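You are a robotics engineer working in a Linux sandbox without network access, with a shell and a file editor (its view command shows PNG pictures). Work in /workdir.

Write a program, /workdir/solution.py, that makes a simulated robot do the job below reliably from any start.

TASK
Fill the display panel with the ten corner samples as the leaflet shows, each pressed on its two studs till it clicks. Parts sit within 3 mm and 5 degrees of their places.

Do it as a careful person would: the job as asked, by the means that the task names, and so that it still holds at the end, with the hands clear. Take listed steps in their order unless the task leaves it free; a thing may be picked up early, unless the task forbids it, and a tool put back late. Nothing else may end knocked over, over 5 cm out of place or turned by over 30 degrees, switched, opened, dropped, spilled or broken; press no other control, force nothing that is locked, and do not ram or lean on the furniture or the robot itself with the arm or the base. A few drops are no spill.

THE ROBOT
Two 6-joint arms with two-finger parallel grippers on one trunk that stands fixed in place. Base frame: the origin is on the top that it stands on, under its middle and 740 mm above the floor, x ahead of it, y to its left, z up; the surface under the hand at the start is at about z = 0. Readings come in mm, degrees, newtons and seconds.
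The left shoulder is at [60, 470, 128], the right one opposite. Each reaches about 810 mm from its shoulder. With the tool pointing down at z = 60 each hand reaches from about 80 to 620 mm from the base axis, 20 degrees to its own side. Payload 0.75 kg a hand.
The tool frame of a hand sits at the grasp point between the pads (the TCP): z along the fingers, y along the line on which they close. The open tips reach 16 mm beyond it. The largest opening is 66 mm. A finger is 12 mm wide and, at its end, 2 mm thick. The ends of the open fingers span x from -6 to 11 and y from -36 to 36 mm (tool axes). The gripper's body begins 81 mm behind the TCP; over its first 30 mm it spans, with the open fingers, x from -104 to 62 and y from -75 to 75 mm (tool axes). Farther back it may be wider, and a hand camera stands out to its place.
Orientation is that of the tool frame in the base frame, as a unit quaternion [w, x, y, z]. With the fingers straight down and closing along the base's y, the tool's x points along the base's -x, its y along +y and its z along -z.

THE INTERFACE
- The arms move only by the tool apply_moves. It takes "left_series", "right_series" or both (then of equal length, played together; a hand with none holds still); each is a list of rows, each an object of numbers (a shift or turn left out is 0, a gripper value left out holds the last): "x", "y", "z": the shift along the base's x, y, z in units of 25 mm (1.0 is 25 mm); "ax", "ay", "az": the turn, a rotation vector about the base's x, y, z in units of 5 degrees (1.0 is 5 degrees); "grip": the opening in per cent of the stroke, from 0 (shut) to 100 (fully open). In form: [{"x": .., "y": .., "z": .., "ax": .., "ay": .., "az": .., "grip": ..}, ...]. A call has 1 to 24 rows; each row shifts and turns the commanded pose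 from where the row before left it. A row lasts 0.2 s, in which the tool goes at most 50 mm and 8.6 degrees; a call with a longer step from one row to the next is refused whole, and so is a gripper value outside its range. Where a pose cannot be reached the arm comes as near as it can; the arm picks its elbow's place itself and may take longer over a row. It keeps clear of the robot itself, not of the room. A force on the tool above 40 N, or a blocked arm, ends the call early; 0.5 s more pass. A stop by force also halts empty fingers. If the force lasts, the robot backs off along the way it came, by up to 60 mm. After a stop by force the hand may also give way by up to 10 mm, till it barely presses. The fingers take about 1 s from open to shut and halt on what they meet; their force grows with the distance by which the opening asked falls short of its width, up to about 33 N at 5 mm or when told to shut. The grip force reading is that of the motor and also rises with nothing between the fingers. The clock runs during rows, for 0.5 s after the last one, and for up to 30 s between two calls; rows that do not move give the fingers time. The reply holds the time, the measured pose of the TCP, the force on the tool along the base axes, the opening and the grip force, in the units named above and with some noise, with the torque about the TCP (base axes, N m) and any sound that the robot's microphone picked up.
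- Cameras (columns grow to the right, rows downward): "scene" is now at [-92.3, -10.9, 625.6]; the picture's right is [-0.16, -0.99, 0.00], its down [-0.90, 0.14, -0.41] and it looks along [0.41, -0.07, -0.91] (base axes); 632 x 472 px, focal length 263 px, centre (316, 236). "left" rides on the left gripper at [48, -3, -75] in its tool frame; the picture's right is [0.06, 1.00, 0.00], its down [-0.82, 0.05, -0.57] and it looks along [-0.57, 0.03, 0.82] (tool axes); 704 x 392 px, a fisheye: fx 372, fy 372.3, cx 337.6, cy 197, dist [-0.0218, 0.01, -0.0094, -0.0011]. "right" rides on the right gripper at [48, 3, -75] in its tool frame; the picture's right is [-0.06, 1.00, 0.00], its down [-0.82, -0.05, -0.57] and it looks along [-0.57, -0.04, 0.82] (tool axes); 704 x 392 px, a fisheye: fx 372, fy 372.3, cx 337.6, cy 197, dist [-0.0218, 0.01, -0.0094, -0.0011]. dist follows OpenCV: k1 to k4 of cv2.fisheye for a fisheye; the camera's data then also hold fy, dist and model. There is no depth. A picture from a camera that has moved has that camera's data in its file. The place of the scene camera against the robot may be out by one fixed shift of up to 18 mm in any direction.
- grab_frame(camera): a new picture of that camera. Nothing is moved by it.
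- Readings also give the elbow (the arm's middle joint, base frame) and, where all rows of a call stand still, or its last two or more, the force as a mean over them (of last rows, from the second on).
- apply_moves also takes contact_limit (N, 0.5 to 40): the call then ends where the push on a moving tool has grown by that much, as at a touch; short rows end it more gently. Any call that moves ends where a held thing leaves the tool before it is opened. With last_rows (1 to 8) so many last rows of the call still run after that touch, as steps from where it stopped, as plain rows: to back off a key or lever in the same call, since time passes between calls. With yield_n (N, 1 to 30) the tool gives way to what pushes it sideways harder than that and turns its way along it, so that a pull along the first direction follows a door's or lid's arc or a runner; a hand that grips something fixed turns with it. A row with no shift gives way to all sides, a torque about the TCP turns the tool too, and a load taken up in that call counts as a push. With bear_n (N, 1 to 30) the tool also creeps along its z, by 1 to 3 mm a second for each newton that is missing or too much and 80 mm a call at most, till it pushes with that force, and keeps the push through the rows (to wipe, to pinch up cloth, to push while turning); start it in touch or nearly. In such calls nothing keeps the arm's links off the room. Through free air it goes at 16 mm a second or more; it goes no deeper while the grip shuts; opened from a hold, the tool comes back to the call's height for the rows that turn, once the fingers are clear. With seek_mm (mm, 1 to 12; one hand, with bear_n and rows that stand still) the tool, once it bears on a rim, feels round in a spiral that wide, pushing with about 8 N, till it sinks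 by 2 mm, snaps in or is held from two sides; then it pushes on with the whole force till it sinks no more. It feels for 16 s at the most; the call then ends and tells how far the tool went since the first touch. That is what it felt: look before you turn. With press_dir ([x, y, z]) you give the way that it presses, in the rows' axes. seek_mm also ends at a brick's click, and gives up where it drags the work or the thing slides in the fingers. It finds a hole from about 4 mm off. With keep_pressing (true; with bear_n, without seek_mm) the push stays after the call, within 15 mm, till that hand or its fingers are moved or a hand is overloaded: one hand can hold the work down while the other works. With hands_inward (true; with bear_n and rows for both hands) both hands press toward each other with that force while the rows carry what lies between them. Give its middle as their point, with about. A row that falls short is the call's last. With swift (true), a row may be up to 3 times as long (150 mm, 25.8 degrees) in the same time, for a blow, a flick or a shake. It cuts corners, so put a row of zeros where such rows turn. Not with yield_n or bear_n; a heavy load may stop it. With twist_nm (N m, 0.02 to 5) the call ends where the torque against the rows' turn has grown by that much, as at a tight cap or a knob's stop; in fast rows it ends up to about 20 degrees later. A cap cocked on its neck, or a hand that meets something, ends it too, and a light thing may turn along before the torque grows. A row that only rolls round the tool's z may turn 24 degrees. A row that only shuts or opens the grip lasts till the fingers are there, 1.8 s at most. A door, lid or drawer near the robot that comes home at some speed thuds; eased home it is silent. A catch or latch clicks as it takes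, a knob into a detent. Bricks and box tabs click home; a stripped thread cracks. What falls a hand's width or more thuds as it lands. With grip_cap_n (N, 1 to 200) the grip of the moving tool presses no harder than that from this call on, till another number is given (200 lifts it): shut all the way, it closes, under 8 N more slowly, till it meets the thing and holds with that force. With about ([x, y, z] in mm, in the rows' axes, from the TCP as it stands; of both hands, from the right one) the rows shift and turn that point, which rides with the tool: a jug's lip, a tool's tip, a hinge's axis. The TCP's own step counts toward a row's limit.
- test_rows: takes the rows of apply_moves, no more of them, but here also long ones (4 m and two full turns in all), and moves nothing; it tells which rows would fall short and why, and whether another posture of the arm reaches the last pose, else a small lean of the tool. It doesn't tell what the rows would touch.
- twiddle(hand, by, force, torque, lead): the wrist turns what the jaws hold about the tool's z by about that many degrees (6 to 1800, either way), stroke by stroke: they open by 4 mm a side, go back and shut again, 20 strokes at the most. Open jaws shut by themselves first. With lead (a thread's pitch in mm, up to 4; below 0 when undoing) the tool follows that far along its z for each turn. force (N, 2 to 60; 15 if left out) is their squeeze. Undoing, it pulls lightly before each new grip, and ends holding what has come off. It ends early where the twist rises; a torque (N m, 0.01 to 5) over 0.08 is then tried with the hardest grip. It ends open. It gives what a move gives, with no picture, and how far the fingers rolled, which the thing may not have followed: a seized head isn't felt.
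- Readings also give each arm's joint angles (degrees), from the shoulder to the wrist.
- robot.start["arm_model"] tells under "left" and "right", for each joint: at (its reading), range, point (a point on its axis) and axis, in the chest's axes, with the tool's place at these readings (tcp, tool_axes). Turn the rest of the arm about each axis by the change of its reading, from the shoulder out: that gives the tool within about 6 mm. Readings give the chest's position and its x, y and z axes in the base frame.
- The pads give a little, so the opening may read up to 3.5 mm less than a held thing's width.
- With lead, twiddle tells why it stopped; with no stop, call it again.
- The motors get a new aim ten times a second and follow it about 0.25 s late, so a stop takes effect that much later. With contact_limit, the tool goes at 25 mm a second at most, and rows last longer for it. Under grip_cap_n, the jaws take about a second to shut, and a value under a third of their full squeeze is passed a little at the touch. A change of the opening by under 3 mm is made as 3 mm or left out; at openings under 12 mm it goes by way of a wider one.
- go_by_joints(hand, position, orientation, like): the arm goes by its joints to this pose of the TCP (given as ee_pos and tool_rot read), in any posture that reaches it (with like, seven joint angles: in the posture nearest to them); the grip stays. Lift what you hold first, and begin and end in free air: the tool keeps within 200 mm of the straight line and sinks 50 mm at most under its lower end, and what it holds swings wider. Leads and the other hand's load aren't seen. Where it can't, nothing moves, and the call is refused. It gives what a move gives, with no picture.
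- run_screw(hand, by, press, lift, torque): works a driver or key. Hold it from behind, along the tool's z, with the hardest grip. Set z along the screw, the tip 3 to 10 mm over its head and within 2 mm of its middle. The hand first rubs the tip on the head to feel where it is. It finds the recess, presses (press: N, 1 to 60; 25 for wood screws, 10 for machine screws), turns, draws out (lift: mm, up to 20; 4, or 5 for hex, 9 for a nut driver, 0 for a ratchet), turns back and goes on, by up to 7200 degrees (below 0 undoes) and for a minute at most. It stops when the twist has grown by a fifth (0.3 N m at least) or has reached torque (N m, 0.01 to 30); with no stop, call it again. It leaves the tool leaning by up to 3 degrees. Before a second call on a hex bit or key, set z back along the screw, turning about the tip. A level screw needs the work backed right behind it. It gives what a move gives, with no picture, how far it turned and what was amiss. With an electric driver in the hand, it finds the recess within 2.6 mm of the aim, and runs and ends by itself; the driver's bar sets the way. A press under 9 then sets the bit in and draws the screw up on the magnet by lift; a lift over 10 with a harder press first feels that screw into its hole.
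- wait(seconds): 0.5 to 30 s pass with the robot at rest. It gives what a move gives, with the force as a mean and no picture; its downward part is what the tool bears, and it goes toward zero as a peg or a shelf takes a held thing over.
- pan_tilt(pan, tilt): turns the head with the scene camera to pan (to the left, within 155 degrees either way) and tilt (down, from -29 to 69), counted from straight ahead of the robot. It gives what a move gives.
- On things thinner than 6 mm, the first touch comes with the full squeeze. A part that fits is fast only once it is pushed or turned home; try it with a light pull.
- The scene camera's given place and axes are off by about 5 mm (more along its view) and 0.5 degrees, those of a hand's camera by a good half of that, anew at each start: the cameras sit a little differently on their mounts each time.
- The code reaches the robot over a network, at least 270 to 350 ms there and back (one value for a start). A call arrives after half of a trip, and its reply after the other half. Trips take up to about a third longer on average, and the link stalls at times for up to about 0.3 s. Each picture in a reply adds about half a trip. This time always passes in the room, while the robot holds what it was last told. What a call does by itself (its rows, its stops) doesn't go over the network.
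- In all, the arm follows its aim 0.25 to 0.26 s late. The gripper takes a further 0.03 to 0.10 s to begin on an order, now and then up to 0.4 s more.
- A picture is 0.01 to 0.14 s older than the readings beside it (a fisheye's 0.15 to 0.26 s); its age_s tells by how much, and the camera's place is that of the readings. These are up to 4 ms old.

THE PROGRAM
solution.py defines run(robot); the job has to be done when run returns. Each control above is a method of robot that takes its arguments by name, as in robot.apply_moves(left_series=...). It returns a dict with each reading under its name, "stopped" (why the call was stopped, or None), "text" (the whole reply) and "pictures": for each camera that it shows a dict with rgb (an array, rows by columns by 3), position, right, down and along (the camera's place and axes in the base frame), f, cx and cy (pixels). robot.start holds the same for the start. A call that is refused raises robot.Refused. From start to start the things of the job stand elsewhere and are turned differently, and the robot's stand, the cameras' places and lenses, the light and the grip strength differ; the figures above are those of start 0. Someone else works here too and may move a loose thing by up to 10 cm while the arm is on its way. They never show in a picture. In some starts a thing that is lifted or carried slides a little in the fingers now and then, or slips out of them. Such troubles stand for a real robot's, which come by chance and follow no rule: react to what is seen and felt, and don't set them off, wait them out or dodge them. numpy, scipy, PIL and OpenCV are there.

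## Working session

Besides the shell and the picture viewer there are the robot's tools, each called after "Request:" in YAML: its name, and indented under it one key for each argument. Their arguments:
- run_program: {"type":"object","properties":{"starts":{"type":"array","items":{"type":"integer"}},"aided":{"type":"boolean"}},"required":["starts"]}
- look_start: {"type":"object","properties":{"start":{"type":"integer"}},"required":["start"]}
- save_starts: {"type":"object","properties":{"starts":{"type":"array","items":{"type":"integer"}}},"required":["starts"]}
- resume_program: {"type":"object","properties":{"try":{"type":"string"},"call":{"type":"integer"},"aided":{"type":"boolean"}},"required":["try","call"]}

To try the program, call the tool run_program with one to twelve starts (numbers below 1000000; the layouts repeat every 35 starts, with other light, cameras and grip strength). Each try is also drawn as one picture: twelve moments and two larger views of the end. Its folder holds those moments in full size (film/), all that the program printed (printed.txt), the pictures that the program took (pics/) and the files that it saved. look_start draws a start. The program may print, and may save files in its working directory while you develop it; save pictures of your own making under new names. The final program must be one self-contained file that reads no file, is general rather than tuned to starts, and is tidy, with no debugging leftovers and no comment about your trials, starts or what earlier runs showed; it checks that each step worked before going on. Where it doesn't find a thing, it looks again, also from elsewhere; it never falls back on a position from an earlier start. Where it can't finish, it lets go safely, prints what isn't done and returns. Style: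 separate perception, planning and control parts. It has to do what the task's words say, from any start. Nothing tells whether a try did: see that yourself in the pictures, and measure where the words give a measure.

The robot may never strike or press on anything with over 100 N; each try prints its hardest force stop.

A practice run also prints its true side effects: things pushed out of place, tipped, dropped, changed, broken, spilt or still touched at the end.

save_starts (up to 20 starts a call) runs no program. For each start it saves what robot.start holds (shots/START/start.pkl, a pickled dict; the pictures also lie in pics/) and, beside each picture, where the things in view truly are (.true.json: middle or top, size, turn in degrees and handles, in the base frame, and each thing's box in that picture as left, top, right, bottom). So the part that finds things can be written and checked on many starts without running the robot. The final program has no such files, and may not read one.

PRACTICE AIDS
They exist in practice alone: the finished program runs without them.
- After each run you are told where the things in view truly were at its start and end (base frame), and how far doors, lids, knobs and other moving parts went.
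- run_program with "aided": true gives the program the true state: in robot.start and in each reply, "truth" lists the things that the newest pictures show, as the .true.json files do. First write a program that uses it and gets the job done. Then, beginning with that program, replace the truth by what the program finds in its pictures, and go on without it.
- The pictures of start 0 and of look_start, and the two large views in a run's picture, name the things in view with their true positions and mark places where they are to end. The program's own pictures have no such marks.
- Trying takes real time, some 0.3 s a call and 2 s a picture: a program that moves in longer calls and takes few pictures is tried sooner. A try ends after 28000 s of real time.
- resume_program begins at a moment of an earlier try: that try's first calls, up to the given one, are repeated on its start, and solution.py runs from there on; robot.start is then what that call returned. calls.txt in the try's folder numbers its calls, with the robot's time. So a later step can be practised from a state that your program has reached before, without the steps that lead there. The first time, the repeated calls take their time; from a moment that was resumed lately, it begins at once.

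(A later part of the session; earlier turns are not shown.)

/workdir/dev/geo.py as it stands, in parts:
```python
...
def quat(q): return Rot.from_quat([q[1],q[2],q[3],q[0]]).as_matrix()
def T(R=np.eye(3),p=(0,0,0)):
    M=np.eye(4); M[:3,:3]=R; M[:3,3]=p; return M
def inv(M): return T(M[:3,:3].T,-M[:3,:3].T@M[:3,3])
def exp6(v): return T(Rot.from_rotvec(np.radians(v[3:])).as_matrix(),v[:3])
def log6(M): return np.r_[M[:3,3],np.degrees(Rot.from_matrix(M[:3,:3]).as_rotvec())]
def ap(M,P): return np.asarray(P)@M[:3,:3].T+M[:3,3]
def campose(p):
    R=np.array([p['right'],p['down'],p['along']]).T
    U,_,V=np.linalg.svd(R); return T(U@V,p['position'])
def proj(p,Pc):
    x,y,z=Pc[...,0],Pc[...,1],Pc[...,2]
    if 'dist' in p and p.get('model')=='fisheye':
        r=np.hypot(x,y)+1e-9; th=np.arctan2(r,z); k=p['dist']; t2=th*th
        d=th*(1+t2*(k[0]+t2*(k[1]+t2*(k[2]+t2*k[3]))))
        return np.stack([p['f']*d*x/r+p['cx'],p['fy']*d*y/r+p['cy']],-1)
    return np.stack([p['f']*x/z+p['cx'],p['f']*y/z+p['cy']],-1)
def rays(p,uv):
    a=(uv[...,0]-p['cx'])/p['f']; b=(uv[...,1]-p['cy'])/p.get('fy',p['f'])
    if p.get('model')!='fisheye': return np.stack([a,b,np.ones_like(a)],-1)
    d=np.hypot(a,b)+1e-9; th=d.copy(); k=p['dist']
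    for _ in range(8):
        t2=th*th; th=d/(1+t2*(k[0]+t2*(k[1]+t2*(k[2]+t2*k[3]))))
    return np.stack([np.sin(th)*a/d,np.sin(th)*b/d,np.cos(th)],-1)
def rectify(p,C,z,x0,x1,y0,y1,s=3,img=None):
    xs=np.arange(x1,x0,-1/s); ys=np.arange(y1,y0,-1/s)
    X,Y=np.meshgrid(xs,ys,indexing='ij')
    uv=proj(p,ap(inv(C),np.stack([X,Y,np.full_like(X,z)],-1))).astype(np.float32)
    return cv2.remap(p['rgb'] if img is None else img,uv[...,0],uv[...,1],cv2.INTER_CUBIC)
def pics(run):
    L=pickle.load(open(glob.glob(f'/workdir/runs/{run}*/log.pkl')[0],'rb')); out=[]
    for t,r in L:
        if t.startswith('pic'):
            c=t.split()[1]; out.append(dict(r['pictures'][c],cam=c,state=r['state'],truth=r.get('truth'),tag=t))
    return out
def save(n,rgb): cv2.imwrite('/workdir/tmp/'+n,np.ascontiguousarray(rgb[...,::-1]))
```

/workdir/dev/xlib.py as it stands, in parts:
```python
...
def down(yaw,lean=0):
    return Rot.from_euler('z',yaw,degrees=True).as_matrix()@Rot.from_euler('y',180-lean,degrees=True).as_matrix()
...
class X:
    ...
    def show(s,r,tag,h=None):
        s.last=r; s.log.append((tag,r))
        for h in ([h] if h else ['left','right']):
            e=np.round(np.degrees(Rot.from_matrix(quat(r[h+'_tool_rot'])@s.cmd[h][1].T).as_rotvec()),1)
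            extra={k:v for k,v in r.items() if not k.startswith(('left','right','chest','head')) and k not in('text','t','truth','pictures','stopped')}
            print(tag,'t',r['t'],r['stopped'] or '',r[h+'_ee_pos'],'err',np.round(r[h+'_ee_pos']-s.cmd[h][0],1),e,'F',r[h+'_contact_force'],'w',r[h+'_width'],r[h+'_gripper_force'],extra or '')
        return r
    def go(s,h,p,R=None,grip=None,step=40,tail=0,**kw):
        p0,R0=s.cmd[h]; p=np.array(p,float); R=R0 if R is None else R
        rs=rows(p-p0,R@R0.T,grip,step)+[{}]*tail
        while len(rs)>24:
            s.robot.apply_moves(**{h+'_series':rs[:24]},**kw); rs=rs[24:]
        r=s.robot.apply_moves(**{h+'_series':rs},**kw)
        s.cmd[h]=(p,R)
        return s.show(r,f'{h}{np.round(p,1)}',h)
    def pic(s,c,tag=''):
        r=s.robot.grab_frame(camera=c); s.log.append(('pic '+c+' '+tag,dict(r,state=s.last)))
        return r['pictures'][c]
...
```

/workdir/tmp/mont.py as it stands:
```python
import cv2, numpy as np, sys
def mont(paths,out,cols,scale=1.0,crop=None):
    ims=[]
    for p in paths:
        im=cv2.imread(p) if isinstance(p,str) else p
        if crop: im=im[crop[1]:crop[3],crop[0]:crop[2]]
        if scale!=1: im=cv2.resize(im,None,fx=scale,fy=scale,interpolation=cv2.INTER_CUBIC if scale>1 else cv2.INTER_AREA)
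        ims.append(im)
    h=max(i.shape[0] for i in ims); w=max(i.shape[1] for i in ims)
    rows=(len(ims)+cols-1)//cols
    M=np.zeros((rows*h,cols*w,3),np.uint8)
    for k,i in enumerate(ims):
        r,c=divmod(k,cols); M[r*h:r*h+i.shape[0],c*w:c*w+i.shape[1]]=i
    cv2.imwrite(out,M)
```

View /workdir/tmp/m1.png

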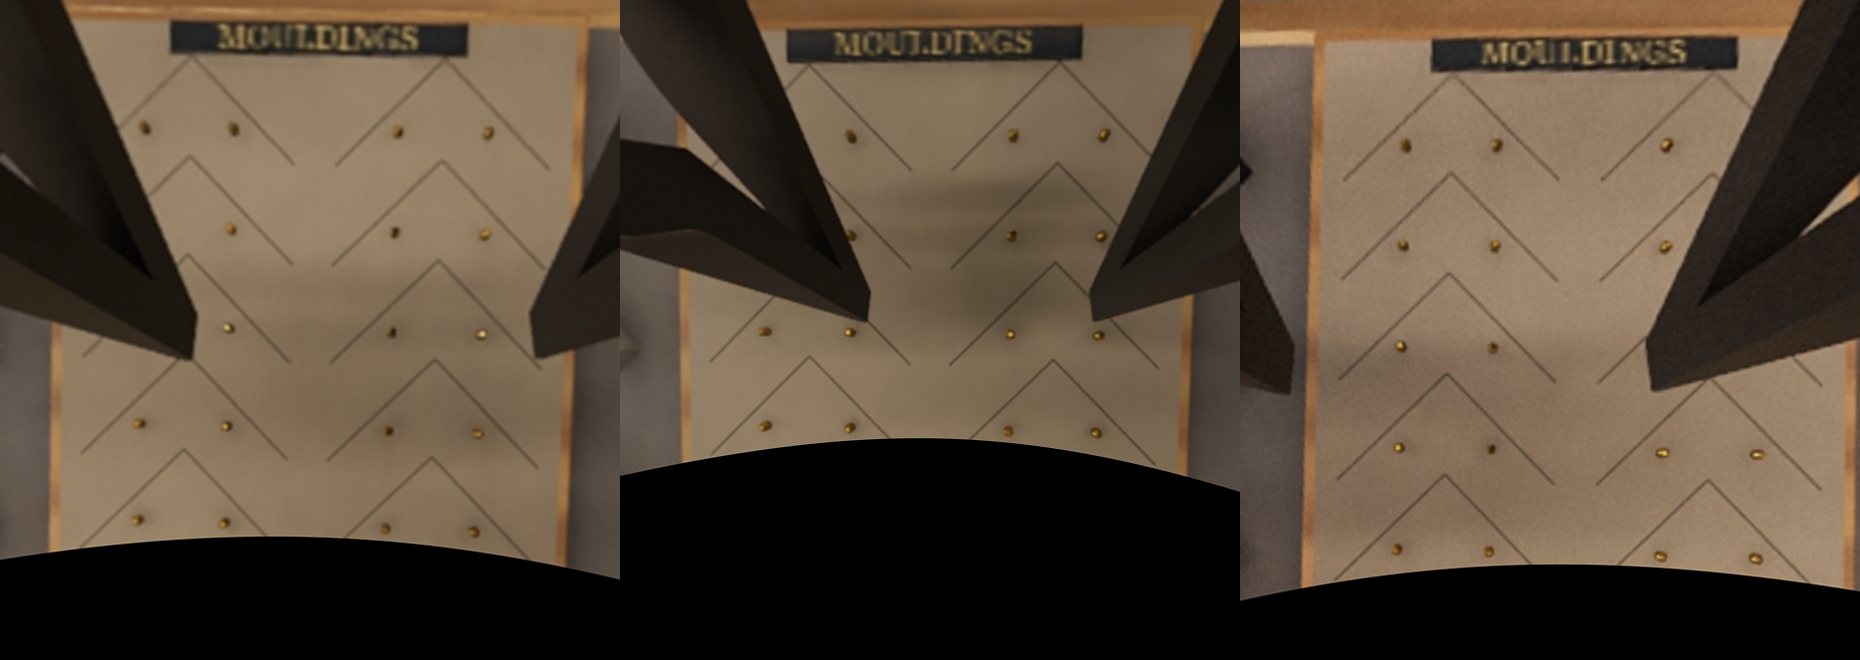

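```bash
cd /workdir/dev; cat > panelfit.py <<'E'
from geo import *
from scipy.optimize import least_squares
from scipy import ndimage as ndi
np.set_printoptions(precision=2,suppress=True,linewidth=200)
# panel frame: origin at the top surface's middle. g: pitch, col, apex0, studback, studside, studz
G0=np.array([50.,64.,131.,36.,22.5,3.])
def lines(g,n=12):
    P=[];D=[]
    for r in range(5):
        for c in (1,-1):
            a=np.array([g[2]-r*g[0],c*g[1],0])
            for s in(1,-1):
                d=np.array([-1,s,0])/2**.5
                for t in np.linspace(4,70,n): P.append(a+t*d);D.append(d)
    return np.array(P),np.array(D)
def studs(g):
    return np.array([[g[2]-r*g[0]-g[3],c*g[1]+s*g[4],g[5]] for r in range(5) for c in(1,-1) for s in(1,-1)])
def ridge(p):
    g=np.log(p['rgb'].astype(np.float32).mean(2)+8)
    bg=cv2.medianBlur(p['rgb'],9).astype(np.float32)
    lg=np.log(bg.mean(2)+8)
    r=cv2.GaussianBlur(lg-g,(0,0),0.8)
    ok=(bg.mean(2)>55)
    ok=cv2.erode(ok.astype(np.uint8),np.ones((7,7)))>0
    return r*ok
def studblobs(p):
    f=cv2.GaussianBlur(p['rgb'].astype(np.float32),(0,0),0.7)+6
    bg=cv2.medianBlur(p['rgb'],31).astype(np.float32)+6
    y=np.log(bg[...,2]/bg[...,0])-np.log(f[...,2]/f[...,0])
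    d=np.log(bg[...,2]/f[...,2])
    m=(y>0.25)&(bg.mean(2)>55)
    m=ndi.binary_fill_holes(cv2.morphologyEx(m.astype(np.uint8),cv2.MORPH_CLOSE,np.ones((3,3))))
    n,lab,st,c=cv2.connectedComponentsWithStats(m.astype(np.uint8))
    return np.array([c[i] for i in range(1,n) if 12<st[i,4]<400 and st[i,4]>0.55*st[i,2]*st[i,3] and max(st[i,2:4])<2.2*min(st[i,2:4])]).reshape(-1,2)
def meas(p,M,g,R):
    P,D=lines(g); Pc=ap(M,P); uv=proj(p,Pc); t=proj(p,ap(M,P+D))-uv; t/=np.linalg.norm(t,axis=1,keepdims=True); n=np.c_[-t[:,1],t[:,0]]
    s=np.arange(-R,R+.01,.5)
    prof=0
    for k in(-2,0,2):
        q=uv[:,None]+n[:,None]*s[None,:,None]+k*t[:,None]
        prof=prof+ndi.map_coordinates(p['ridge'],[q[...,1],q[...,0]],order=1)/3
    j=prof[:,1:-1].argmax(1)+1; i=np.arange(len(P))
    a,b,c=prof[i,j-1],prof[i,j],prof[i,j+1]
    off=s[j]+.5*.5*(a-c)/(a-2*b+c-1e-9)
    ok=(b>0.06)&(b>=a)&(b>=c)&(Pc[:,2]>10)
    S=proj(p,ap(M,studs(g))); B=p['blobs']
    d=np.linalg.norm(S[:,None]-B[None],axis=2) if len(B) else np.full((20,1),1e9)
    si=np.where(d.min(1)<R+1)[0]
    return dict(i=i[ok],q=(uv+n*off[:,None])[ok],n=n[ok],si=si,sq=B[d.argmin(1)[si]] if len(si) else np.zeros((0,2)))
def resid(p,M,g,m):
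    P,_=lines(g)
    return np.r_[((proj(p,ap(M,P[m['i']]))-m['q'])*m['n']).sum(1),(proj(p,ap(M,studs(g)[m['si']]))-m['sq']).ravel()]
def coarse(p,M,g):
    P,_=lines(g,8); best=(-1,None); r=cv2.GaussianBlur(np.clip(p['ridge'],0,.15),(0,0),3)
    for yaw in np.arange(-5,5.1,1):
        for dz in(-8,-4,0,4,8):
            d=np.stack(np.meshgrid(np.arange(-20,21,1.5),np.arange(-20,21,1.5),[dz]),-1).reshape(-1,3)
            Q=ap(exp6(np.r_[0,0,0,0,0,yaw]),P)[None]+d[:,None]
            uv=proj(p,ap(M,Q)).astype(np.float32)
            sc=cv2.remap(r,uv[...,0],uv[...,1],cv2.INTER_LINEAR).sum(1)
            if sc.max()>best[0]: best=(sc.max(),np.r_[d[sc.argmax()],0,0,yaw])
    return M@exp6(best[1])
def fit(p,M,g,Rs=(10,8,5,3,3)):
    for R in Rs:
        m=meas(p,M,g,R)
        r=least_squares(lambda v:resid(p,exp6(v)@M,g,m),np.zeros(6),loss='cauchy',f_scale=R/5)
        M=exp6(r.x)@M
    return M,m,r.fun
if __name__=='__main__':
    PAN=T(p=(357,-15,24))
    P=[p for i,p in enumerate(pics('005')) if i in(0,1,2,3,4,5,6,7,8,9,10,19,20,21,22)]
    g=G0
    for p in P:
        p['ridge']=ridge(p);p['blobs']=studblobs(p)
        M=coarse(p,inv(campose(p))@PAN,g)
        p['M'],p['m'],f=fit(p,M,g)
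    for it in range(3):
        def F(v):
            gg=v[:6].copy(); gg[0]=50; gg[2]=131
            return np.concatenate([resid(dict(p,f=p['f']*(1+v[6]/100),fy=p['fy']*(1+v[6]/100),cx=p['cx']+v[7],cy=p['cy']+v[8]),exp6(v[9+6*i:15+6*i])@p['M'],gg,p['m']) for i,p in enumerate(P)]+[v[6:9]*(1e3 if it<2 else 0)])
        r=least_squares(F,np.r_[g,np.zeros(3+6*len(P))],loss='cauchy',f_scale=.4)
        print(r.x[:9],np.median(abs(r.fun)))
        if it==2:break
        g=r.x[:6].copy()
        for p in P: p['M'],p['m'],f=fit(p,p['M'],g,(5,3,3))
    ims=[]
    for p in P:
        f=resid(p,p['M'],g,p['m']); C=PAN@inv(p['M']); C0=campose(p)
        print(p['cam'],len(p['m']['i']),len(p['m']['si']),round(np.median(abs(f)),2),'dpos',C[:3,3]-C0[:3,3],'drot',log6(C@inv(C0))[3:],p['state'][p['cam']+'_joint angles'])
        ims.append(rectify(p,inv(p['M']),0,-160,160,-140,140,3))
    pickle.dump((g,P),open('/workdir/tmp/pf.pkl','wb'))
    save('m1.png',np.hstack([ims[0],ims[11]]))
E
time python3 panelfit.py
```

```text
Still running in the background as job /tmp/bash_jobs.1000/c826f033fdd8 (pid 1402).
```

```bash
cat /tmp/bash_jobs.1000/c826f033fdd8/stdout; kill -- -$(cat /tmp/bash_jobs.1000/c826f033fdd8/pid); top -bn1 | head -12
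```

```text
top - 07:34:39 up 31 min,  0 users,  load average: 1.23, 1.02, 0.57
Tasks: 83 total, 1 running, 80 sleep, 0 d-sleep, 0 stopped, 2 zombie
%Cpu(s):  0.0 us,  2.4 sy,  0.0 ni, 97.6 id,  0.0 wa,  0.0 hi,  0.0 si,  0.0 st 
MiB Mem :   3984.7 total,   3614.4 free,    286.7 used,    300.1 buff/cache     
MiB Swap:      0.0 total,      0.0 free,      0.0 used.   3698.1 avail Mem 

  PID USER      PR  NI    VIRT    RES    SHR S  %CPU  %MEM     TIME+ COMMAND
    1 root      10 -10   65548  13108   9988 S   0.0   0.3   0:05.63 process_a+
    2 root      20   0       0      0      0 S   0.0   0.0   0:00.00 kthreadd
    3 root      20   0       0      0      0 S   0.0   0.0   0:00.00 pool_work+
    4 root       0 -20       0      0      0 I   0.0   0.0   0:00.00 kworker/R+
    5 root       0 -20       0      0      0 I   0.0   0.0   0:00.00 kworker/R+
```

```bash
cd /workdir/dev; cat >> geo.py <<'E'
def gn(F,x,scale,iters=5,eps=1e-3,nprior=0):
    x=np.array(x,float)
    for _ in range(iters):
        r=F(x); J=np.stack([(F(x+eps*e)-r)/eps for e in np.eye(len(x))],1)
        w=1/(1+(r/scale)**2)
        if nprior: w[-nprior:]=1
        H=J.T@(J*w[:,None])+1e-6*np.eye(len(x))
        x=x-np.linalg.solve(H,J.T@(w*r))
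    return x,F(x),H
E
python3 - <<'E'
s=open('panelfit.py').read()
s=s.replace('''    P=[];D=[]
    for r in range(5):
        for c in (1,-1):
            a=np.array([g[2]-r*g[0],c*g[1],0])
            for s in(1,-1):
                d=np.array([-1,s,0])/2**.5
                for t in np.linspace(4,70,n): P.append(a+t*d);D.append(d)
    return np.array(P),np.array(D)''','''    r,c,s,t=[a.ravel() for a in np.meshgrid(np.arange(5),[1,-1],[1,-1],np.linspace(4,70,n),indexing='ij')]
    D=np.c_[-1+0*s,s,0*s]/2**.5
    return np.c_[g[2]-r*g[0],c*g[1],0*r]+t[:,None]*D,D''')
s=s.replace('''        r=least_squares(lambda v:resid(p,exp6(v)@M,g,m),np.zeros(6),loss='cauchy',f_scale=R/5)
        M=exp6(r.x)@M
    return M,m,r.fun''','''        x,f,_=gn(lambda v:resid(p,exp6(v)@M,g,m),np.zeros(6),R/5,4)
        M=exp6(x)@M
    return M,m,f''')
s=s.replace('''        r=least_squares(F,np.r_[g,np.zeros(3+6*len(P))],loss='cauchy',f_scale=.4)
        print(r.x[:9],np.median(abs(r.fun)))
        if it==2:break
        g=r.x[:6].copy()''','''        x,f,_=gn(F,np.r_[g,np.zeros(3+6*len(P))],.4,6,nprior=3)
        print(x[:9],np.median(abs(f)),flush=True)
        if it==2:break
        g=x[:6].copy()''')
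open('panelfit.py','w').write(s)
E
time OMP_NUM_THREADS=1 timeout 200 python3 panelfit.py
```

```text
[ 50.    64.06 131.    37.4   22.61   1.92   0.    -0.    -0.  ] 0.0674088104040768
[ 50.    64.06 131.    37.4   22.61   1.9    0.    -0.    -0.  ] 0.06970351622959775
[ 50.    64.07 131.    37.4   22.61   1.9    0.08  -0.06  -0.62] 0.0673466001836348
right 208 18 0.06 dpos [ 3.64 -8.79  6.7 ] drot [1.5  1.68 1.73] [52.3, 51.5, 0.0, 13.8, 16.6, 124.5, 60.5]
right 143 14 0.06 dpos [ 3.09 -7.01  7.18] drot [1.82 1.88 0.84] [49.9, 48.6, 0.0, 37.5, 13.9, 105.2, 52.3]
right 157 12 0.06 dpos [ 0.4  -4.67  4.73] drot [ 0.93  1.97 -0.09] [58.7, 21.4, 0.0, 84.6, -2.2, 73.8, 59.0]
right 153 12 0.07 dpos [ 0.42 -4.35  4.52] drot [ 0.85  1.84 -0.39] [58.7, 22.7, 0.0, 89.9, -2.3, 65.5, 59.4]
right 105 7 0.12 dpos [ 2.   -6.54  3.31] drot [ 1.44  1.96 -0.27] [52.6, 27.4, 0.0, 83.2, 0.1, 67.1, 7.6]
right 99 9 0.12 dpos [ 1.81 -6.13  2.93] drot [ 1.53  1.93 -0.42] [49.5, 23.5, 0.0, 91.4, 0.3, 63.8, 4.5]
right 56 5 0.14 dpos [ 1.3  -5.56  3.74] drot [ 0.96  1.97 -0.58] [60.7, 13.2, 0.0, 106.5, -0.1, 58.8, 15.7]
right 101 10 0.11 dpos [ 2.56 -6.66  4.51] drot [ 0.86  2.23 -0.19] [67.7, 30.9, 0.0, 77.3, -0.6, 69.6, 22.9]
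right 33 3 0.05 dpos [ 0.16 -2.27  4.38] drot [ 0.9   1.91 -0.26] [46.5, 30.1, 0.0, 79.4, -3.2, 71.4, 92.4]
right 74 8 0.07 dpos [ 6.  -4.7  0.6] drot [ 1.35  2.64 -0.48] [52.9, 20.2, 0.0, 96.4, 3.6, 65.4, -83.6]
right 95 10 0.07 dpos [-0.11 -4.07  4.39] drot [ 0.88  1.8  -0.59] [55.6, 18.1, 0.0, 99.6, -2.3, 61.9, 56.6]
left 194 16 0.05 dpos [ 2.08  1.81 -3.18] drot [ 2.11 -0.65  1.11] [54.0, 50.2, 0.0, 15.4, 16.7, 123.1, 62.5]
left 145 11 0.06 dpos [ 3.78  2.78 -1.26] drot [ 1.66 -0.89  0.35] [60.8, 21.0, 0.0, 84.1, -2.2, 74.2, 61.3]
left 85 8 0.1 dpos [ 5.65  0.79 -0.1 ] drot [ 1.84 -0.7   0.1 ] [51.5, 21.0, 0.0, 91.7, 0.7, 64.6, 6.3]
left 93 10 0.1 dpos [ 5.15  0.48 -1.01] drot [ 1.69 -1.14  0.4 ] [64.2, 35.6, 0.0, 68.0, 0.0, 73.9, 19.1]
real	0m13.891s
user	0m12.628s
sys	0m1.792s
```

```bash
cd /workdir; cat >> dev/xlib.py <<'E'

from geo import *
import panelfit as pf
G=np.array([50.,64.,131.,37.4,22.63,1.9])
PAN=T(p=(357,-15,24))
def Rz(a): return Rot.from_euler('z',a,degrees=True).as_matrix()
class Y(X):
    def tool(s,h): return T(quat(s.last[h+'_tool_rot']),s.last[h+'_ee_pos'])
    def settle(s,h,p,R,n=3,tol=0.7):
        for k in range(n):
            M=s.tool(h); e=np.array(p)-M[:3,3]; dR=R@M[:3,:3].T
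            if np.linalg.norm(e)<tol and np.linalg.norm(Rot.from_matrix(dR).as_rotvec())<.008: break
            s.go(h,s.cmd[h][0]+e,dR@s.cmd[h][1],tail=1)
    def calib(s,h):
        p=s.pic(h); p=dict(p,ridge=pf.ridge(p),blobs=pf.studblobs(p))
        C0=campose(p); M=inv(s.E[h]@C0)@PAN if h in getattr(s,'E',{}) else pf.coarse(p,inv(C0)@PAN,G)
        M,m,f=pf.fit(p,M,G); C=PAN@inv(M)
        if not hasattr(s,'E'): s.E={}
        s.E[h]=C@inv(C0)
        print('calib',len(m['i']),len(m['si']),np.median(abs(f)).round(2),'true tool',log6(s.E[h]@s.tool(h)@inv(T(down(0)))),'d',(s.E[h]@s.tool(h))[:3,3]-s.tool(h)[:3,3])
    def tgo(s,h,p,R,grip=None,settle=0,**kw):
        M=inv(s.E[h])@T(R,p); r=s.go(h,M[:3,3],M[:3,:3],grip,**kw)
        if settle: s.settle(h,M[:3,3],M[:3,:3],settle)
        return r
    def truth(s,n):
        return [t for t in s.last['truth'] if t['name'].startswith(n)][0]
    def part(s,n):
        t=s.truth(n); a=t['yaw']+90
        return T(Rz(a+135),np.array([*t['centre'][:2],t['foot_top_z'][0]])+Rz(a)@[t['size'][1]/2,0,0])
E
cat > solution.py <<'E'
import sys; sys.path.insert(0,'/workdir/dev')
from xlib import *
def run(robot):
    x=Y(robot); h='right'
    x.go('left',[250,330,250],down(0))
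    x.go(h,[300,-80,110],down(0),tail=2); x.calib(h)
    P=x.part('red'); yaw=np.degrees(np.arctan2(P[1,0],P[0,0]))
    g=ap(P,[42,10,19.5]); R=down(yaw)
    x.tgo(h,g+[0,0,60],R,75,tail=2); x.pic(h)
    x.tgo(h,g+[0,0,20],R,75,settle=2); x.pic(h)
    x.tgo(h,g,R,75,settle=3); x.pic(h)
    x.show(robot.apply_moves(right_series=[{'grip':0}]),'close',h); x.pic(h); print(x.truth('red'))
    x.tgo(h,g+[0,0,60],R,tail=2); x.pic(h); print(x.truth('red'))
    x.tgo(h,[330,-80,90],down(135),tail=2); x.pic(h); print(x.truth('red'))
    # underside toward the left camera
    Rr=Rot.from_euler('x',80,degrees=True).as_matrix()@down(135)
    x.go(h,[330,-80,200],down(135))
    x.go(h,[330,-40,200],Rr,tail=2); x.pic(h)
    Rl=down(-90,50)
    x.go('left',[330,120,200],Rl,tail=2); x.pic('left')
    x.go('left',[330,50,200],Rl,tail=2); x.pic('left'); x.pic('scene')
    x.go('left',[330,30,200],Rl,tail=2); x.pic('left')
    x.go('left',[250,330,250],down(0))
    x.go(h,[330,-80,200],down(135))
    x.tgo(h,[330,-60,90],down(135),tail=2); x.pic(h); print(x.truth('red'))
    x.save()
E
```

```text
(no output)
```

Request:
run_program:
  starts: [0]
  aided: true

```text
start 0: the program ran to its end; ended at 47 s after 32 calls; force stops 0; side effects: sample red is still touched; picture: runs/006_start0/film.png
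truly, at the start (base frame, mm): gold corner sample middle [452.0, 347.0, 19.0], turned 98.0 degrees; black corner sample middle [464.0, 210.0, 18.0], turned -89.0 degrees; red corner sample middle [358.0, -240.0, 18.0], turned -77.0 degrees; white corner sample middle [358.0, 210.0, 18.0], turned -91.0 degrees; green corner sample middle [253.0, -240.0, 18.0], turned -92.0 degrees; blue corner sample middle [202.0, -476.0, 14.0], turned 124.0 degrees; silver corner sample middle [509.0, -399.0, 18.0], turned 51.0 degrees; brown corner sample middle [92.0, 172.0, 10.0], turned -32.0 degrees; pink corner sample middle [289.0, 346.0, 18.0], turned -75.0 degrees; orange corner sample middle [463.0, -240.0, 18.0], turned -76.0 degrees; display panel middle [357.0, -15.0, 20.0], turned -90.0 degrees; sample job board middle [357.0, -15.0, 5.0], turned -90.0 degrees; leaflet middle [649.0, -1.0, 133.0], turned -90.0 degrees; yellow shirt middle [424.0, 509.0, 36.0], its own corners (two of the hem, then the upper outer ends) [[319.0, 494.0, 6.0], [408.0, 469.0, 6.0], [493.0, 448.0, 12.0], [353.0, 565.0, 5.0]], the middle of its top edge [525.0, 559.0, 12.0], 21% lying open; shirt tray middle [422.0, 505.0, 45.0], turned -90.0 degrees
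truly, at the end (base frame, mm): gold corner sample middle [452.0, 347.0, 19.0], turned 98.0 degrees; black corner sample middle [464.0, 210.0, 18.0], turned -89.0 degrees; red corner sample middle [332.0, -89.0, 86.0], turned -90.0 degrees; white corner sample middle [358.0, 210.0, 18.0], turned -91.0 degrees; green corner sample middle [253.0, -240.0, 18.0], turned -92.0 degrees; blue corner sample middle [202.0, -476.0, 14.0], turned 124.0 degrees; silver corner sample middle [509.0, -399.0, 18.0], turned 51.0 degrees; brown corner sample middle [92.0, 172.0, 10.0], turned -32.0 degrees; pink corner sample middle [289.0, 346.0, 18.0], turned -75.0 degrees; orange corner sample middle [463.0, -240.0, 18.0], turned -76.0 degrees; display panel middle [357.0, -15.0, 20.0], turned -90.0 degrees; sample job board middle [357.0, -15.0, 5.0], turned -90.0 degrees; leaflet middle [649.0, -1.0, 133.0], turned -90.0 degrees; yellow shirt middle [424.0, 509.0, 36.0], its own corners (two of the hem, then the upper outer ends) [[319.0, 494.0, 6.0], [408.0, 469.0, 6.0], [493.0, 448.0, 12.0], [353.0, 565.0, 5.0]], the middle of its top edge [525.0, 559.0, 12.0], 21% lying open; shirt tray middle [422.0, 505.0, 45.0], turned -90.0 degrees
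-220.7, 52.9] err [-0.7 -2.3  6.9] [-0.9  1.4  0.1] F [0.7, 0.4, 1.2] w 50.0 0.2 
right[ 345.3 -216.    39.1] t 12.8  [345.2, -218.3, 44.7] err [-0.1 -2.3  5.6] [-0.8  1.2  0. ] F [0.4, 0.4, 0.5] w 50.0 0.1 
right[ 344.8 -216.1   40.3] t 14.1  [344.9, -218.5, 44.4] err [ 0.1 -2.4  4.1] [-0.7  1.1  0. ] F [0.6, 0.5, 0.5] w 50.0 0.1 
right[ 344.4 -218.1   26. ] t 15.6  [343.2, -219.1, 32.3] err [-1.2 -1.   6.3] [-0.6  1.2  0.1] F [0.3, 0.1, 2.0] w 50.0 0.0 
right[ 345.6 -217.1   19.7] t 16.9  [344.7, -218.1, 25.9] err [-0.9 -1.   6.2] [-0.6  1.6  0.2] F [0.6, -0.3, 2.5] w 50.0 0.1 
close t 18.9  [345.3, -216.8, 25.1] err [-0.3  0.3  5.4] [-0.4  1.1 -0.1] F [-0.1, 0.9, 5.0] w 19.6 33.2 
{'name': 'red corner sample', 'centre': [358.0, -241.0, 18.0], 'size': [107.0, 68.0, 18.0], 'yaw': -77.0, 'tilt': 0, 'foot_top_z': [9.0, 27.0]}
right[ 345.1 -218.8   86. ] t 21.1  [341.2, -221.9, 79.9] err [-3.9 -3.1 -6.1] [-1.8  2.5  0.1] F [-0.2, 0.1, -2.3] w 19.2 32.7 
{'name': 'red corner sample', 'centre': [354.0, -247.0, 73.0], 'size': [107.0, 68.0, 18.0], 'yaw': -76.0, 'tilt': 3, 'foot_top_z': [61.0, 85.0]}
right[325.  -80.3  89.4] t 23.7  [322.9, -84.2, 90.8] err [-2.1 -3.9  1.4] [-0.9  1.4  0.2] F [-3.0, -4.3, -0.3] w 19.2 32.9 
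{'name': 'red corner sample', 'centre': [330.0, -111.0, 84.0], 'size': [107.0, 68.0, 18.0], 'yaw': -90.0, 'tilt': 2, 'foot_top_z': [74.0, 95.0]}
right[330. -80. 200.] t 25.6  [329.0, -80.8, 193.9] err [-1.  -0.8 -6.1] [-1.6  2.   0.1] F [-1.7, -1.9, -2.8] w 19.2 32.9 
right[330. -40. 200.] t 28.9  [329.3, -40.5, 202.8] err [-0.7 -0.5  2.8] [-1.1  0.2  1.2] F [-0.1, 0.7, 0.9] w 19.2 33.1 
left[330. 120. 200.] t 33.3  [328.4, 120.6, 200.8] err [-1.6  0.6  0.8] [ 0.1  1.  -0.8] F [-1.8, 1.1, -0.1] w 66.1 0.0 
left[330.  50. 200.] t 35.6  [328.2, 51.8, 199.6] err [-1.8  1.8 -0.4] [ 0.1  1.2 -0.9] F [-2.4, 3.3, -0.4] w 66.1 0.1 
left[330.  30. 200.] t 38.0  [328.4, 31.6, 199.1] err [-1.6  1.6 -0.9] [ 0.2  1.2 -0.8] F [-2.6, 3.3, -0.8] w 66.1 0.0 
left[250. 330. 250.] t 42.0  [249.8, 328.7, 250.4] err [-0.2 -1.3  0.4] [-0.3  0.3 -0.3] F [1.2, 0.0, -2.6] w 66.1 0.0 
right[330. -80. 200.] t 45.0  [329.6, -82.7, 200.4] err [-0.4 -2.7  0.4] [-0.8  1.6 -0.1] F [-3.2, -4.1, -2.3] w 19.6 32.9 
right[325.  -60.3  89.6] t 46.8  [325.4, -62.4, 93.2] err [ 0.4 -2.1  3.6] [-0.8  1.1 -0.2] F [0.6, 0.2, 0.9] w 19.2 32.5 
{'name': 'red corner sample', 'centre': [332.0, -89.0, 87.0], 'size': [107.0, 68.0, 18.0], 'yaw': -90.0, 'tilt': 2, 'foot_top_z': [76.0, 97.0]}
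```

```bash
cd /workdir/dev; grep calib ../runs/006*/printed.txt; python3 - <<'E'
from geo import *
import sys; sys.path.insert(0,'../tmp')
from mont import *
P=pics('006')
print([p['cam'] for p in P])
mont([P[i]['rgb'][...,::-1] for i in (1,4,6,12,9,11)],'../tmp/m1.png',2)
E
```

```text
calib 148 11 0.06 true tool [303.81 -81.62 115.12  -0.57  -0.81   0.01] d [4.71 0.58 0.32]
['right', 'right', 'right', 'right', 'right', 'right', 'right', 'right', 'left', 'left', 'scene', 'left', 'right']
```

View /workdir/tmp/m1.png

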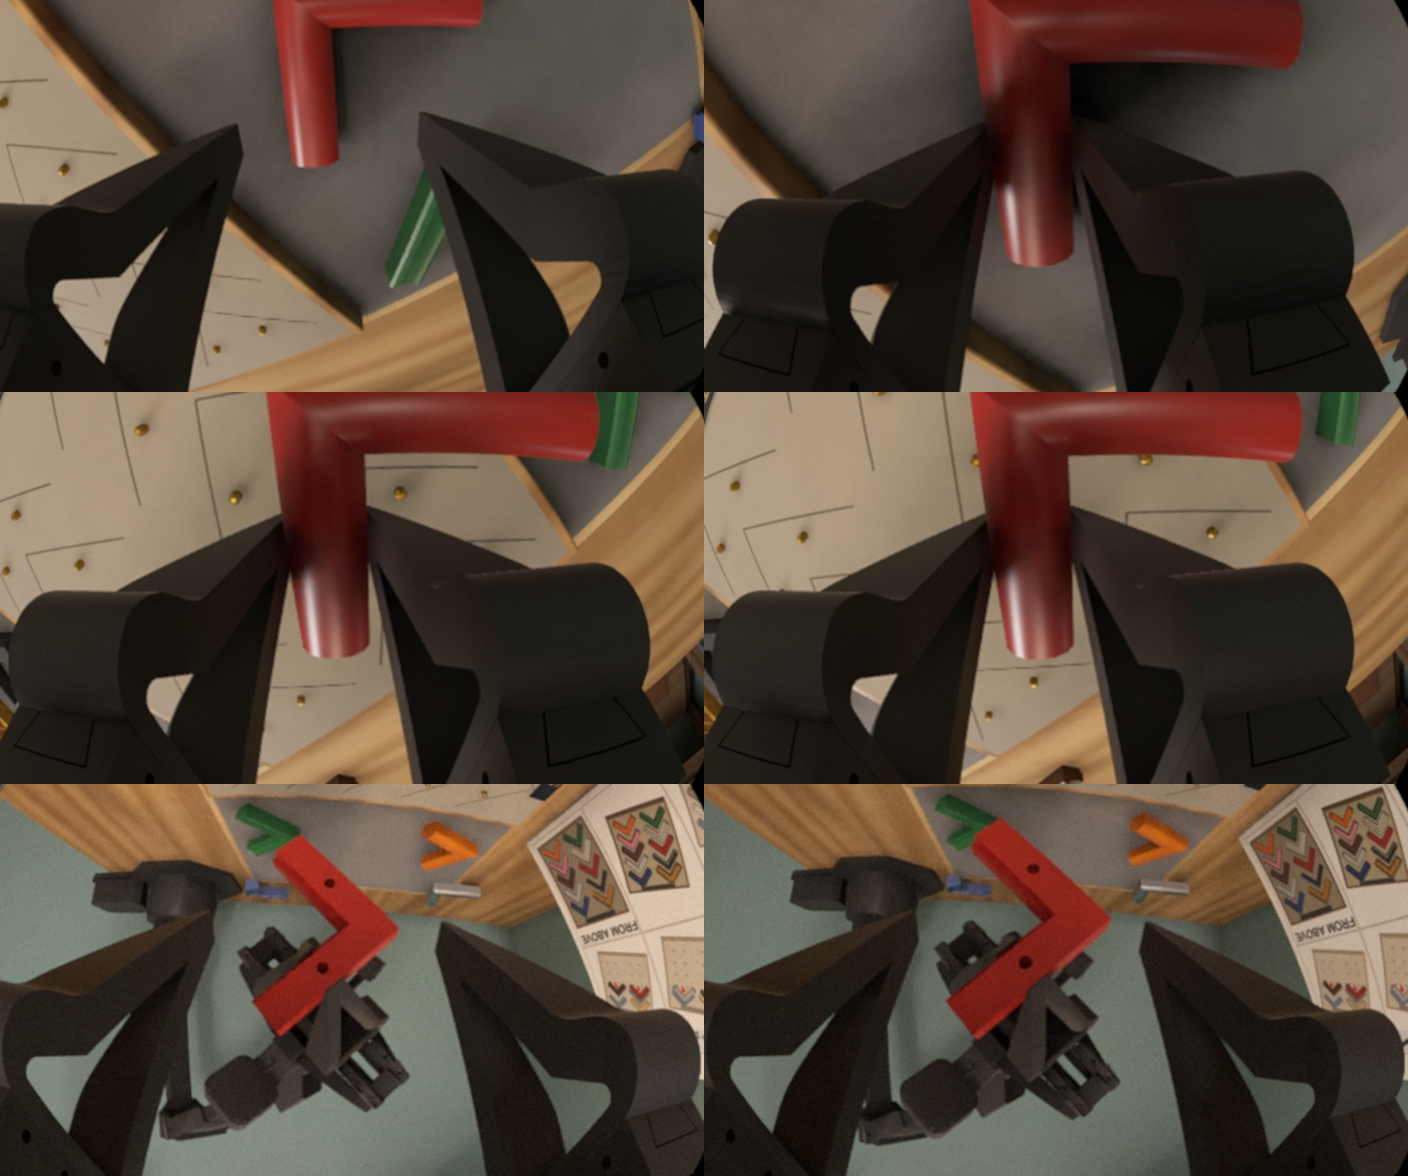

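```bash
cd /workdir/dev; python3 - <<'E'
from geo import *
P=pics('006'); p=P[11]
a=cv2.resize(p['rgb'][20:270,220:430],None,fx=4,fy=4,interpolation=cv2.INTER_CUBIC)
Q=pics('005')
b=cv2.resize(Q[5]['rgb'][225:285,285:345],None,fx=8,fy=8,interpolation=cv2.INTER_CUBIC)
c=cv2.resize(Q[8]['rgb'][50:110,560:620],None,fx=8,fy=8,interpolation=cv2.INTER_CUBIC)
o=np.zeros((1000,1320,3),np.uint8);o[:,:840]=a;o[:480,840:]=b;o[480:960,840:]=c
save('m1.png',o)
E
```

```text
(no output)
```

View /workdir/tmp/m1.png

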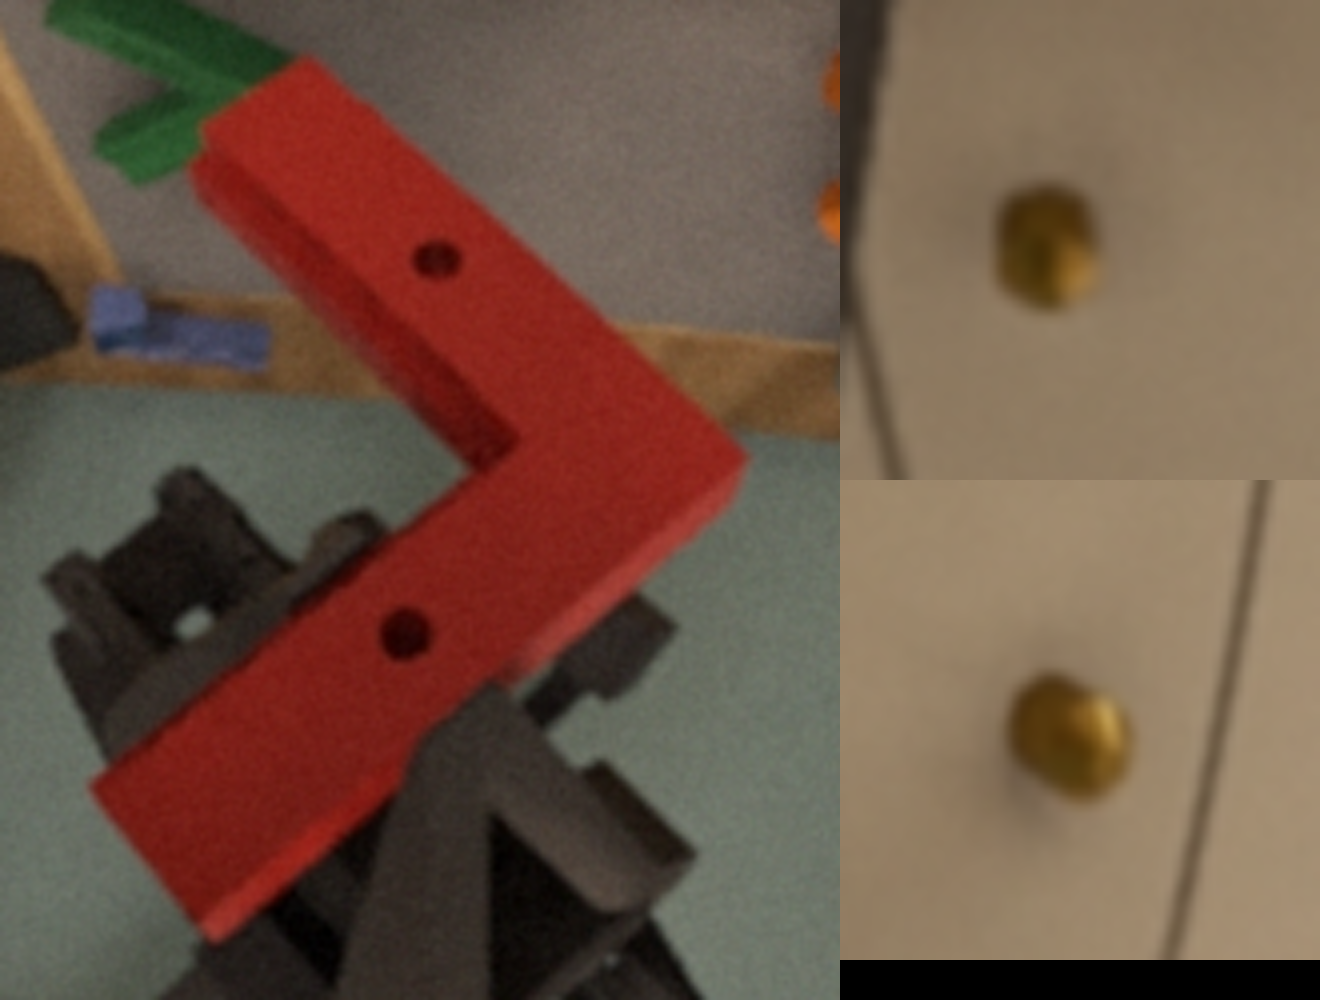

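```bash
cd /workdir/dev; python3 - <<'E'
from geo import *
np.set_printoptions(precision=2,suppress=True)
P=pics('006'); p=P[11]
px=lambda a:(np.array(a,float)+.5)/4-.5+[220,20]
uv=px([[749,457],[205,928],[91,790],[519,437],[201,124],[306,55],[406,634],[437,259]])
def pts(w,L,a,b): return np.array([[0,0,0],[L,0,0],[L,w,0],[w,w,0],[w,L,0],[0,L,0],[a,b,0],[b,a,0]],float)
r=rays(p,uv); r=r[:,:2]/r[:,2:]
ok,rv,tv=cv2.solvePnP(pts(20,76,42,10),r,np.eye(3),None)
M=T(cv2.Rodrigues(rv)[0],tv.ravel())
x,f,H=gn(lambda v:(proj(p,ap(exp6(v[:6])@M,pts(v[6],76,v[7],v[8])))-uv).ravel(),[0]*6+[20,42,10],5,8)
print(x,f); print('hole dia',52/4/372*np.linalg.norm(ap(exp6(x[:6])@M,[42,10,0])))
E
cd ..; cat > solution.py <<'E'
import sys; sys.path.insert(0,'/workdir/dev')
from xlib import *
def run(robot):
    x=Y(robot); h='right'
    import xlib; xlib.PAN[2,3]=27
    x.go('left',[250,330,250],down(0))
    x.go(h,[300,-80,110],down(0),tail=2); x.calib(h)
    P=x.part('red'); yaw=np.degrees(np.arctan2(P[1,0],P[0,0]))
    g=ap(P,[33,10,19.5]); R=down(yaw)
    x.tgo(h,g+[0,0,40],R,75,settle=1)
    x.tgo(h,g,R,75,settle=3)
    x.show(robot.apply_moves(right_series=[{'grip':0}]),'close',h); x.pic(h); print(x.truth('red'))
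    x.tgo(h,g+[0,0,60],R,tail=2)
    # row 4, right column
    Q=T(Rz(135),ap(PAN,[131-150-.6,-64,0]))
    g=ap(Q,[33,10,19.5])
    x.tgo(h,g+[0,0,40],down(135),settle=1); x.calib(h)
    x.tgo(h,g+[0,0,10],down(135),settle=3); x.calib(h); print(x.truth('red'))
    x.tgo(h,g+[0,0,10],down(135),settle=3); x.calib(h); print(x.truth('red'), Q[:3,3]-[34,0,0])
    for k in range(14):
        x.go(h,x.cmd[h][0]-[0,0,2],tail=2); t=x.truth('red'); print('      ',t['centre'],t['yaw'],t['tilt'],t['foot_top_z'])
        if k%3==2: x.calib(h)
    x.show(robot.apply_moves(right_series=[{'grip':50}]),'open',h); print(x.truth('red'))
    x.go(h,x.cmd[h][0]+[0,0,60],tail=2); x.calib(h); print(x.truth('red'))
    x.save()
E
```

```text
[-2.21 -2.31  0.17 -0.72  0.43 -0.18 17.71 41.33  9.15] [ 0.4   0.03 -0.61 -0.96  0.35  0.24  0.51  0.76 -1.39  0.63  0.64 -0.53
  0.29 -0.05 -0.31 -0.11]
hole dia 5.30076418476085
```

Request:
run_program:
  starts: [0]
  aided: true

```text
start 0: the program ran to its end; ended at 61 s after 46 calls; force stops 0; side effects: none; picture: runs/007_start0/film.png
truly, at the start (base frame, mm): gold corner sample middle [452.0, 347.0, 19.0], turned 98.0 degrees; black corner sample middle [464.0, 210.0, 18.0], turned -89.0 degrees; red corner sample middle [358.0, -240.0, 18.0], turned -77.0 degrees; white corner sample middle [358.0, 210.0, 18.0], turned -91.0 degrees; green corner sample middle [253.0, -240.0, 18.0], turned -92.0 degrees; blue corner sample middle [202.0, -476.0, 14.0], turned 124.0 degrees; silver corner sample middle [509.0, -399.0, 18.0], turned 51.0 degrees; brown corner sample middle [92.0, 172.0, 10.0], turned -32.0 degrees; pink corner sample middle [289.0, 346.0, 18.0], turned -75.0 degrees; orange corner sample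 middle [463.0, -240.0, 18.0], turned -76.0 degrees; display panel middle [357.0, -15.0, 20.0], turned -90.0 degrees; sample job board middle [357.0, -15.0, 5.0], turned -90.0 degrees; leaflet middle [649.0, -1.0, 133.0], turned -90.0 degrees; yellow shirt middle [424.0, 509.0, 36.0], its own corners (two of the hem, then the upper outer ends) [[319.0, 494.0, 6.0], [408.0, 469.0, 6.0], [493.0, 448.0, 12.0], [353.0, 565.0, 5.0]], the middle of its top edge [525.0, 559.0, 12.0], 21% lying open; shirt tray middle [422.0, 505.0, 45.0], turned -90.0 degrees
truly, at the end (base frame, mm): gold corner sample middle [452.0, 347.0, 19.0], turned 98.0 degrees; black corner sample middle [464.0, 210.0, 18.0], turned -89.0 degrees; red corner sample middle [310.0, -77.0, 38.0], turned -89.0 degrees; white corner sample middle [358.0, 210.0, 18.0], turned -91.0 degrees; green corner sample middle [254.0, -240.0, 18.0], turned -92.0 degrees; blue corner sample middle [202.0, -476.0, 14.0], turned 124.0 degrees; silver corner sample middle [509.0, -399.0, 18.0], turned 51.0 degrees; brown corner sample middle [92.0, 172.0, 10.0], turned -32.0 degrees; pink corner sample middle [289.0, 346.0, 18.0], turned -75.0 degrees; orange corner sample middle [463.0, -240.0, 18.0], turned -76.0 degrees; display panel middle [357.0, -14.0, 20.0], turned -90.0 degrees; sample job board middle [357.0, -15.0, 5.0], turned -90.0 degrees; yellow shirt middle [424.0, 509.0, 36.0], its own corners (two of the hem, then the upper outer ends) [[319.0, 494.0, 6.0], [408.0, 469.0, 6.0], [493.0, 448.0, 12.0], [353.0, 565.0, 5.0]], the middle of its top edge [525.0, 559.0, 12.0], 21% lying open; shirt tray middle [422.0, 505.0, 45.0], turned -90.0 degrees; leaflet middle [649.0, -1.0, 133.0], turned -90.0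 degrees
  [308.0, -79.0, 41.0] -90.0 1 [31.0, 50.0]
right[306.2 -57.4  42.1] t 43.4  [306.7, -59.0, 46.6] err [ 0.5 -1.6  4.5] [-0.9  1.6 -0.3] F [1.7, 0.9, 5.0] w 19.2 32.8 
       [307.0, -79.0, 40.0] -90.0 1 [30.0, 50.0]
calib 40 5 0.1 true tool [307.46 -62.44  50.05  -0.19  -0.44 135.03] d [ 0.76 -3.44  3.45]
right[306.2 -57.4  40.1] t 45.5  [306.8, -58.9, 46.1] err [ 0.6 -1.5  6. ] [-0.9  1.4 -0.3] F [-0.7, -0.3, 10.2] w 19.2 32.7 
       [307.0, -79.0, 40.0] -90.0 0 [30.0, 49.0]
right[306.2 -57.4  38.1] t 47.0  [306.8, -58.9, 46.1] err [ 0.6 -1.5  8. ] [-0.9  1.4 -0.3] F [0.7, -1.8, 13.1] w 19.2 32.9 
       [307.0, -79.0, 40.0] -90.0 0 [30.0, 49.0]
right[306.2 -57.4  36.1] t 48.4  [306.9, -58.8, 46.1] err [ 0.7 -1.4 10. ] [-0.9  1.4 -0.3] F [-0.3, -2.8, 14.9] w 19.2 32.8 
       [307.0, -79.0, 40.0] -90.0 0 [30.0, 49.0]
calib 41 5 0.1 true tool [307.55 -62.19  49.66  -0.41  -0.61 135.01] d [ 0.65 -3.39  3.56]
right[306.2 -57.4  34.1] t 50.5  [306.9, -58.6, 45.9] err [ 0.7 -1.2 11.8] [-0.6  1.3 -0.1] F [-2.2, -3.8, 16.9] w 19.2 32.5 
       [308.0, -78.0, 40.0] -90.0 0 [30.0, 49.0]
right[306.2 -57.4  32.1] t 52.0  [307.4, -58.1, 45.8] err [ 1.2 -0.7 13.7] [-0.4  1.2 -0.1] F [-2.0, -4.2, 19.2] w 19.2 33.6 
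       [308.0, -78.0, 40.0] -90.0 0 [30.0, 49.0]
right[306.2 -57.4  30.1] t 53.4  [307.5, -58.0, 45.7] err [ 1.3 -0.6 15.6] [-0.2  1.2 -0.1] F [-3.1, -5.7, 19.9] w 19.2 33.2 
       [308.0, -77.0, 39.0] -90.0 0 [30.0, 49.0]
calib 45 5 0.11 true tool [308.03 -61.74  49.45  -0.35  -1.53 135.18] d [ 0.53 -3.74  3.75]
right[306.2 -57.4  28.1] t 55.5  [307.8, -57.6, 45.4] err [ 1.6 -0.2 17.3] [-0.2  1.  -0. ] F [-3.3, -5.9, 22.0] w 19.2 32.7 
       [309.0, -77.0, 39.0] -89.0 1 [30.0, 49.0]
right[306.2 -57.4  26.1] t 56.9  [308.0, -57.3, 44.9] err [ 1.8  0.1 18.8] [ 0.2  0.9 -0. ] F [-2.8, -6.0, 22.6] w 19.2 32.8 
       [309.0, -77.0, 39.0] -89.0 2 [29.0, 49.0]
open t 59.2  [307.9, -57.4, 45.1] err [ 1.7 -0.  19. ] [ 0.   0.8 -0. ] F [-0.5, -0.6, -1.1] w 33.2 0.0 
{'name': 'red corner sample', 'centre': [310.0, -77.0, 38.0], 'size': [107.0, 68.0, 18.0], 'yaw': -89.0, 'tilt': 7, 'foot_top_z': [25.0, 52.0]}
right[306.2 -57.4  86.1] t 60.8  [304.2, -60.8, 73.3] err [ -2.   -3.4 -12.8] [-2.3  2.2 -0.1] F [0.9, 0.6, -2.3] w 33.2 0.0 
calib 78 6 0.12 true tool [304.96 -64.78  76.68  -0.18   1.43 135.03] d [ 0.76 -3.98  3.38]
{'name': 'red corner sample', 'centre': [310.0, -77.0, 38.0], 'size': [107.0, 68.0, 18.0], 'yaw': -89.0, 'tilt': 7, 'foot_top_z': [25.0, 52.0]}
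```

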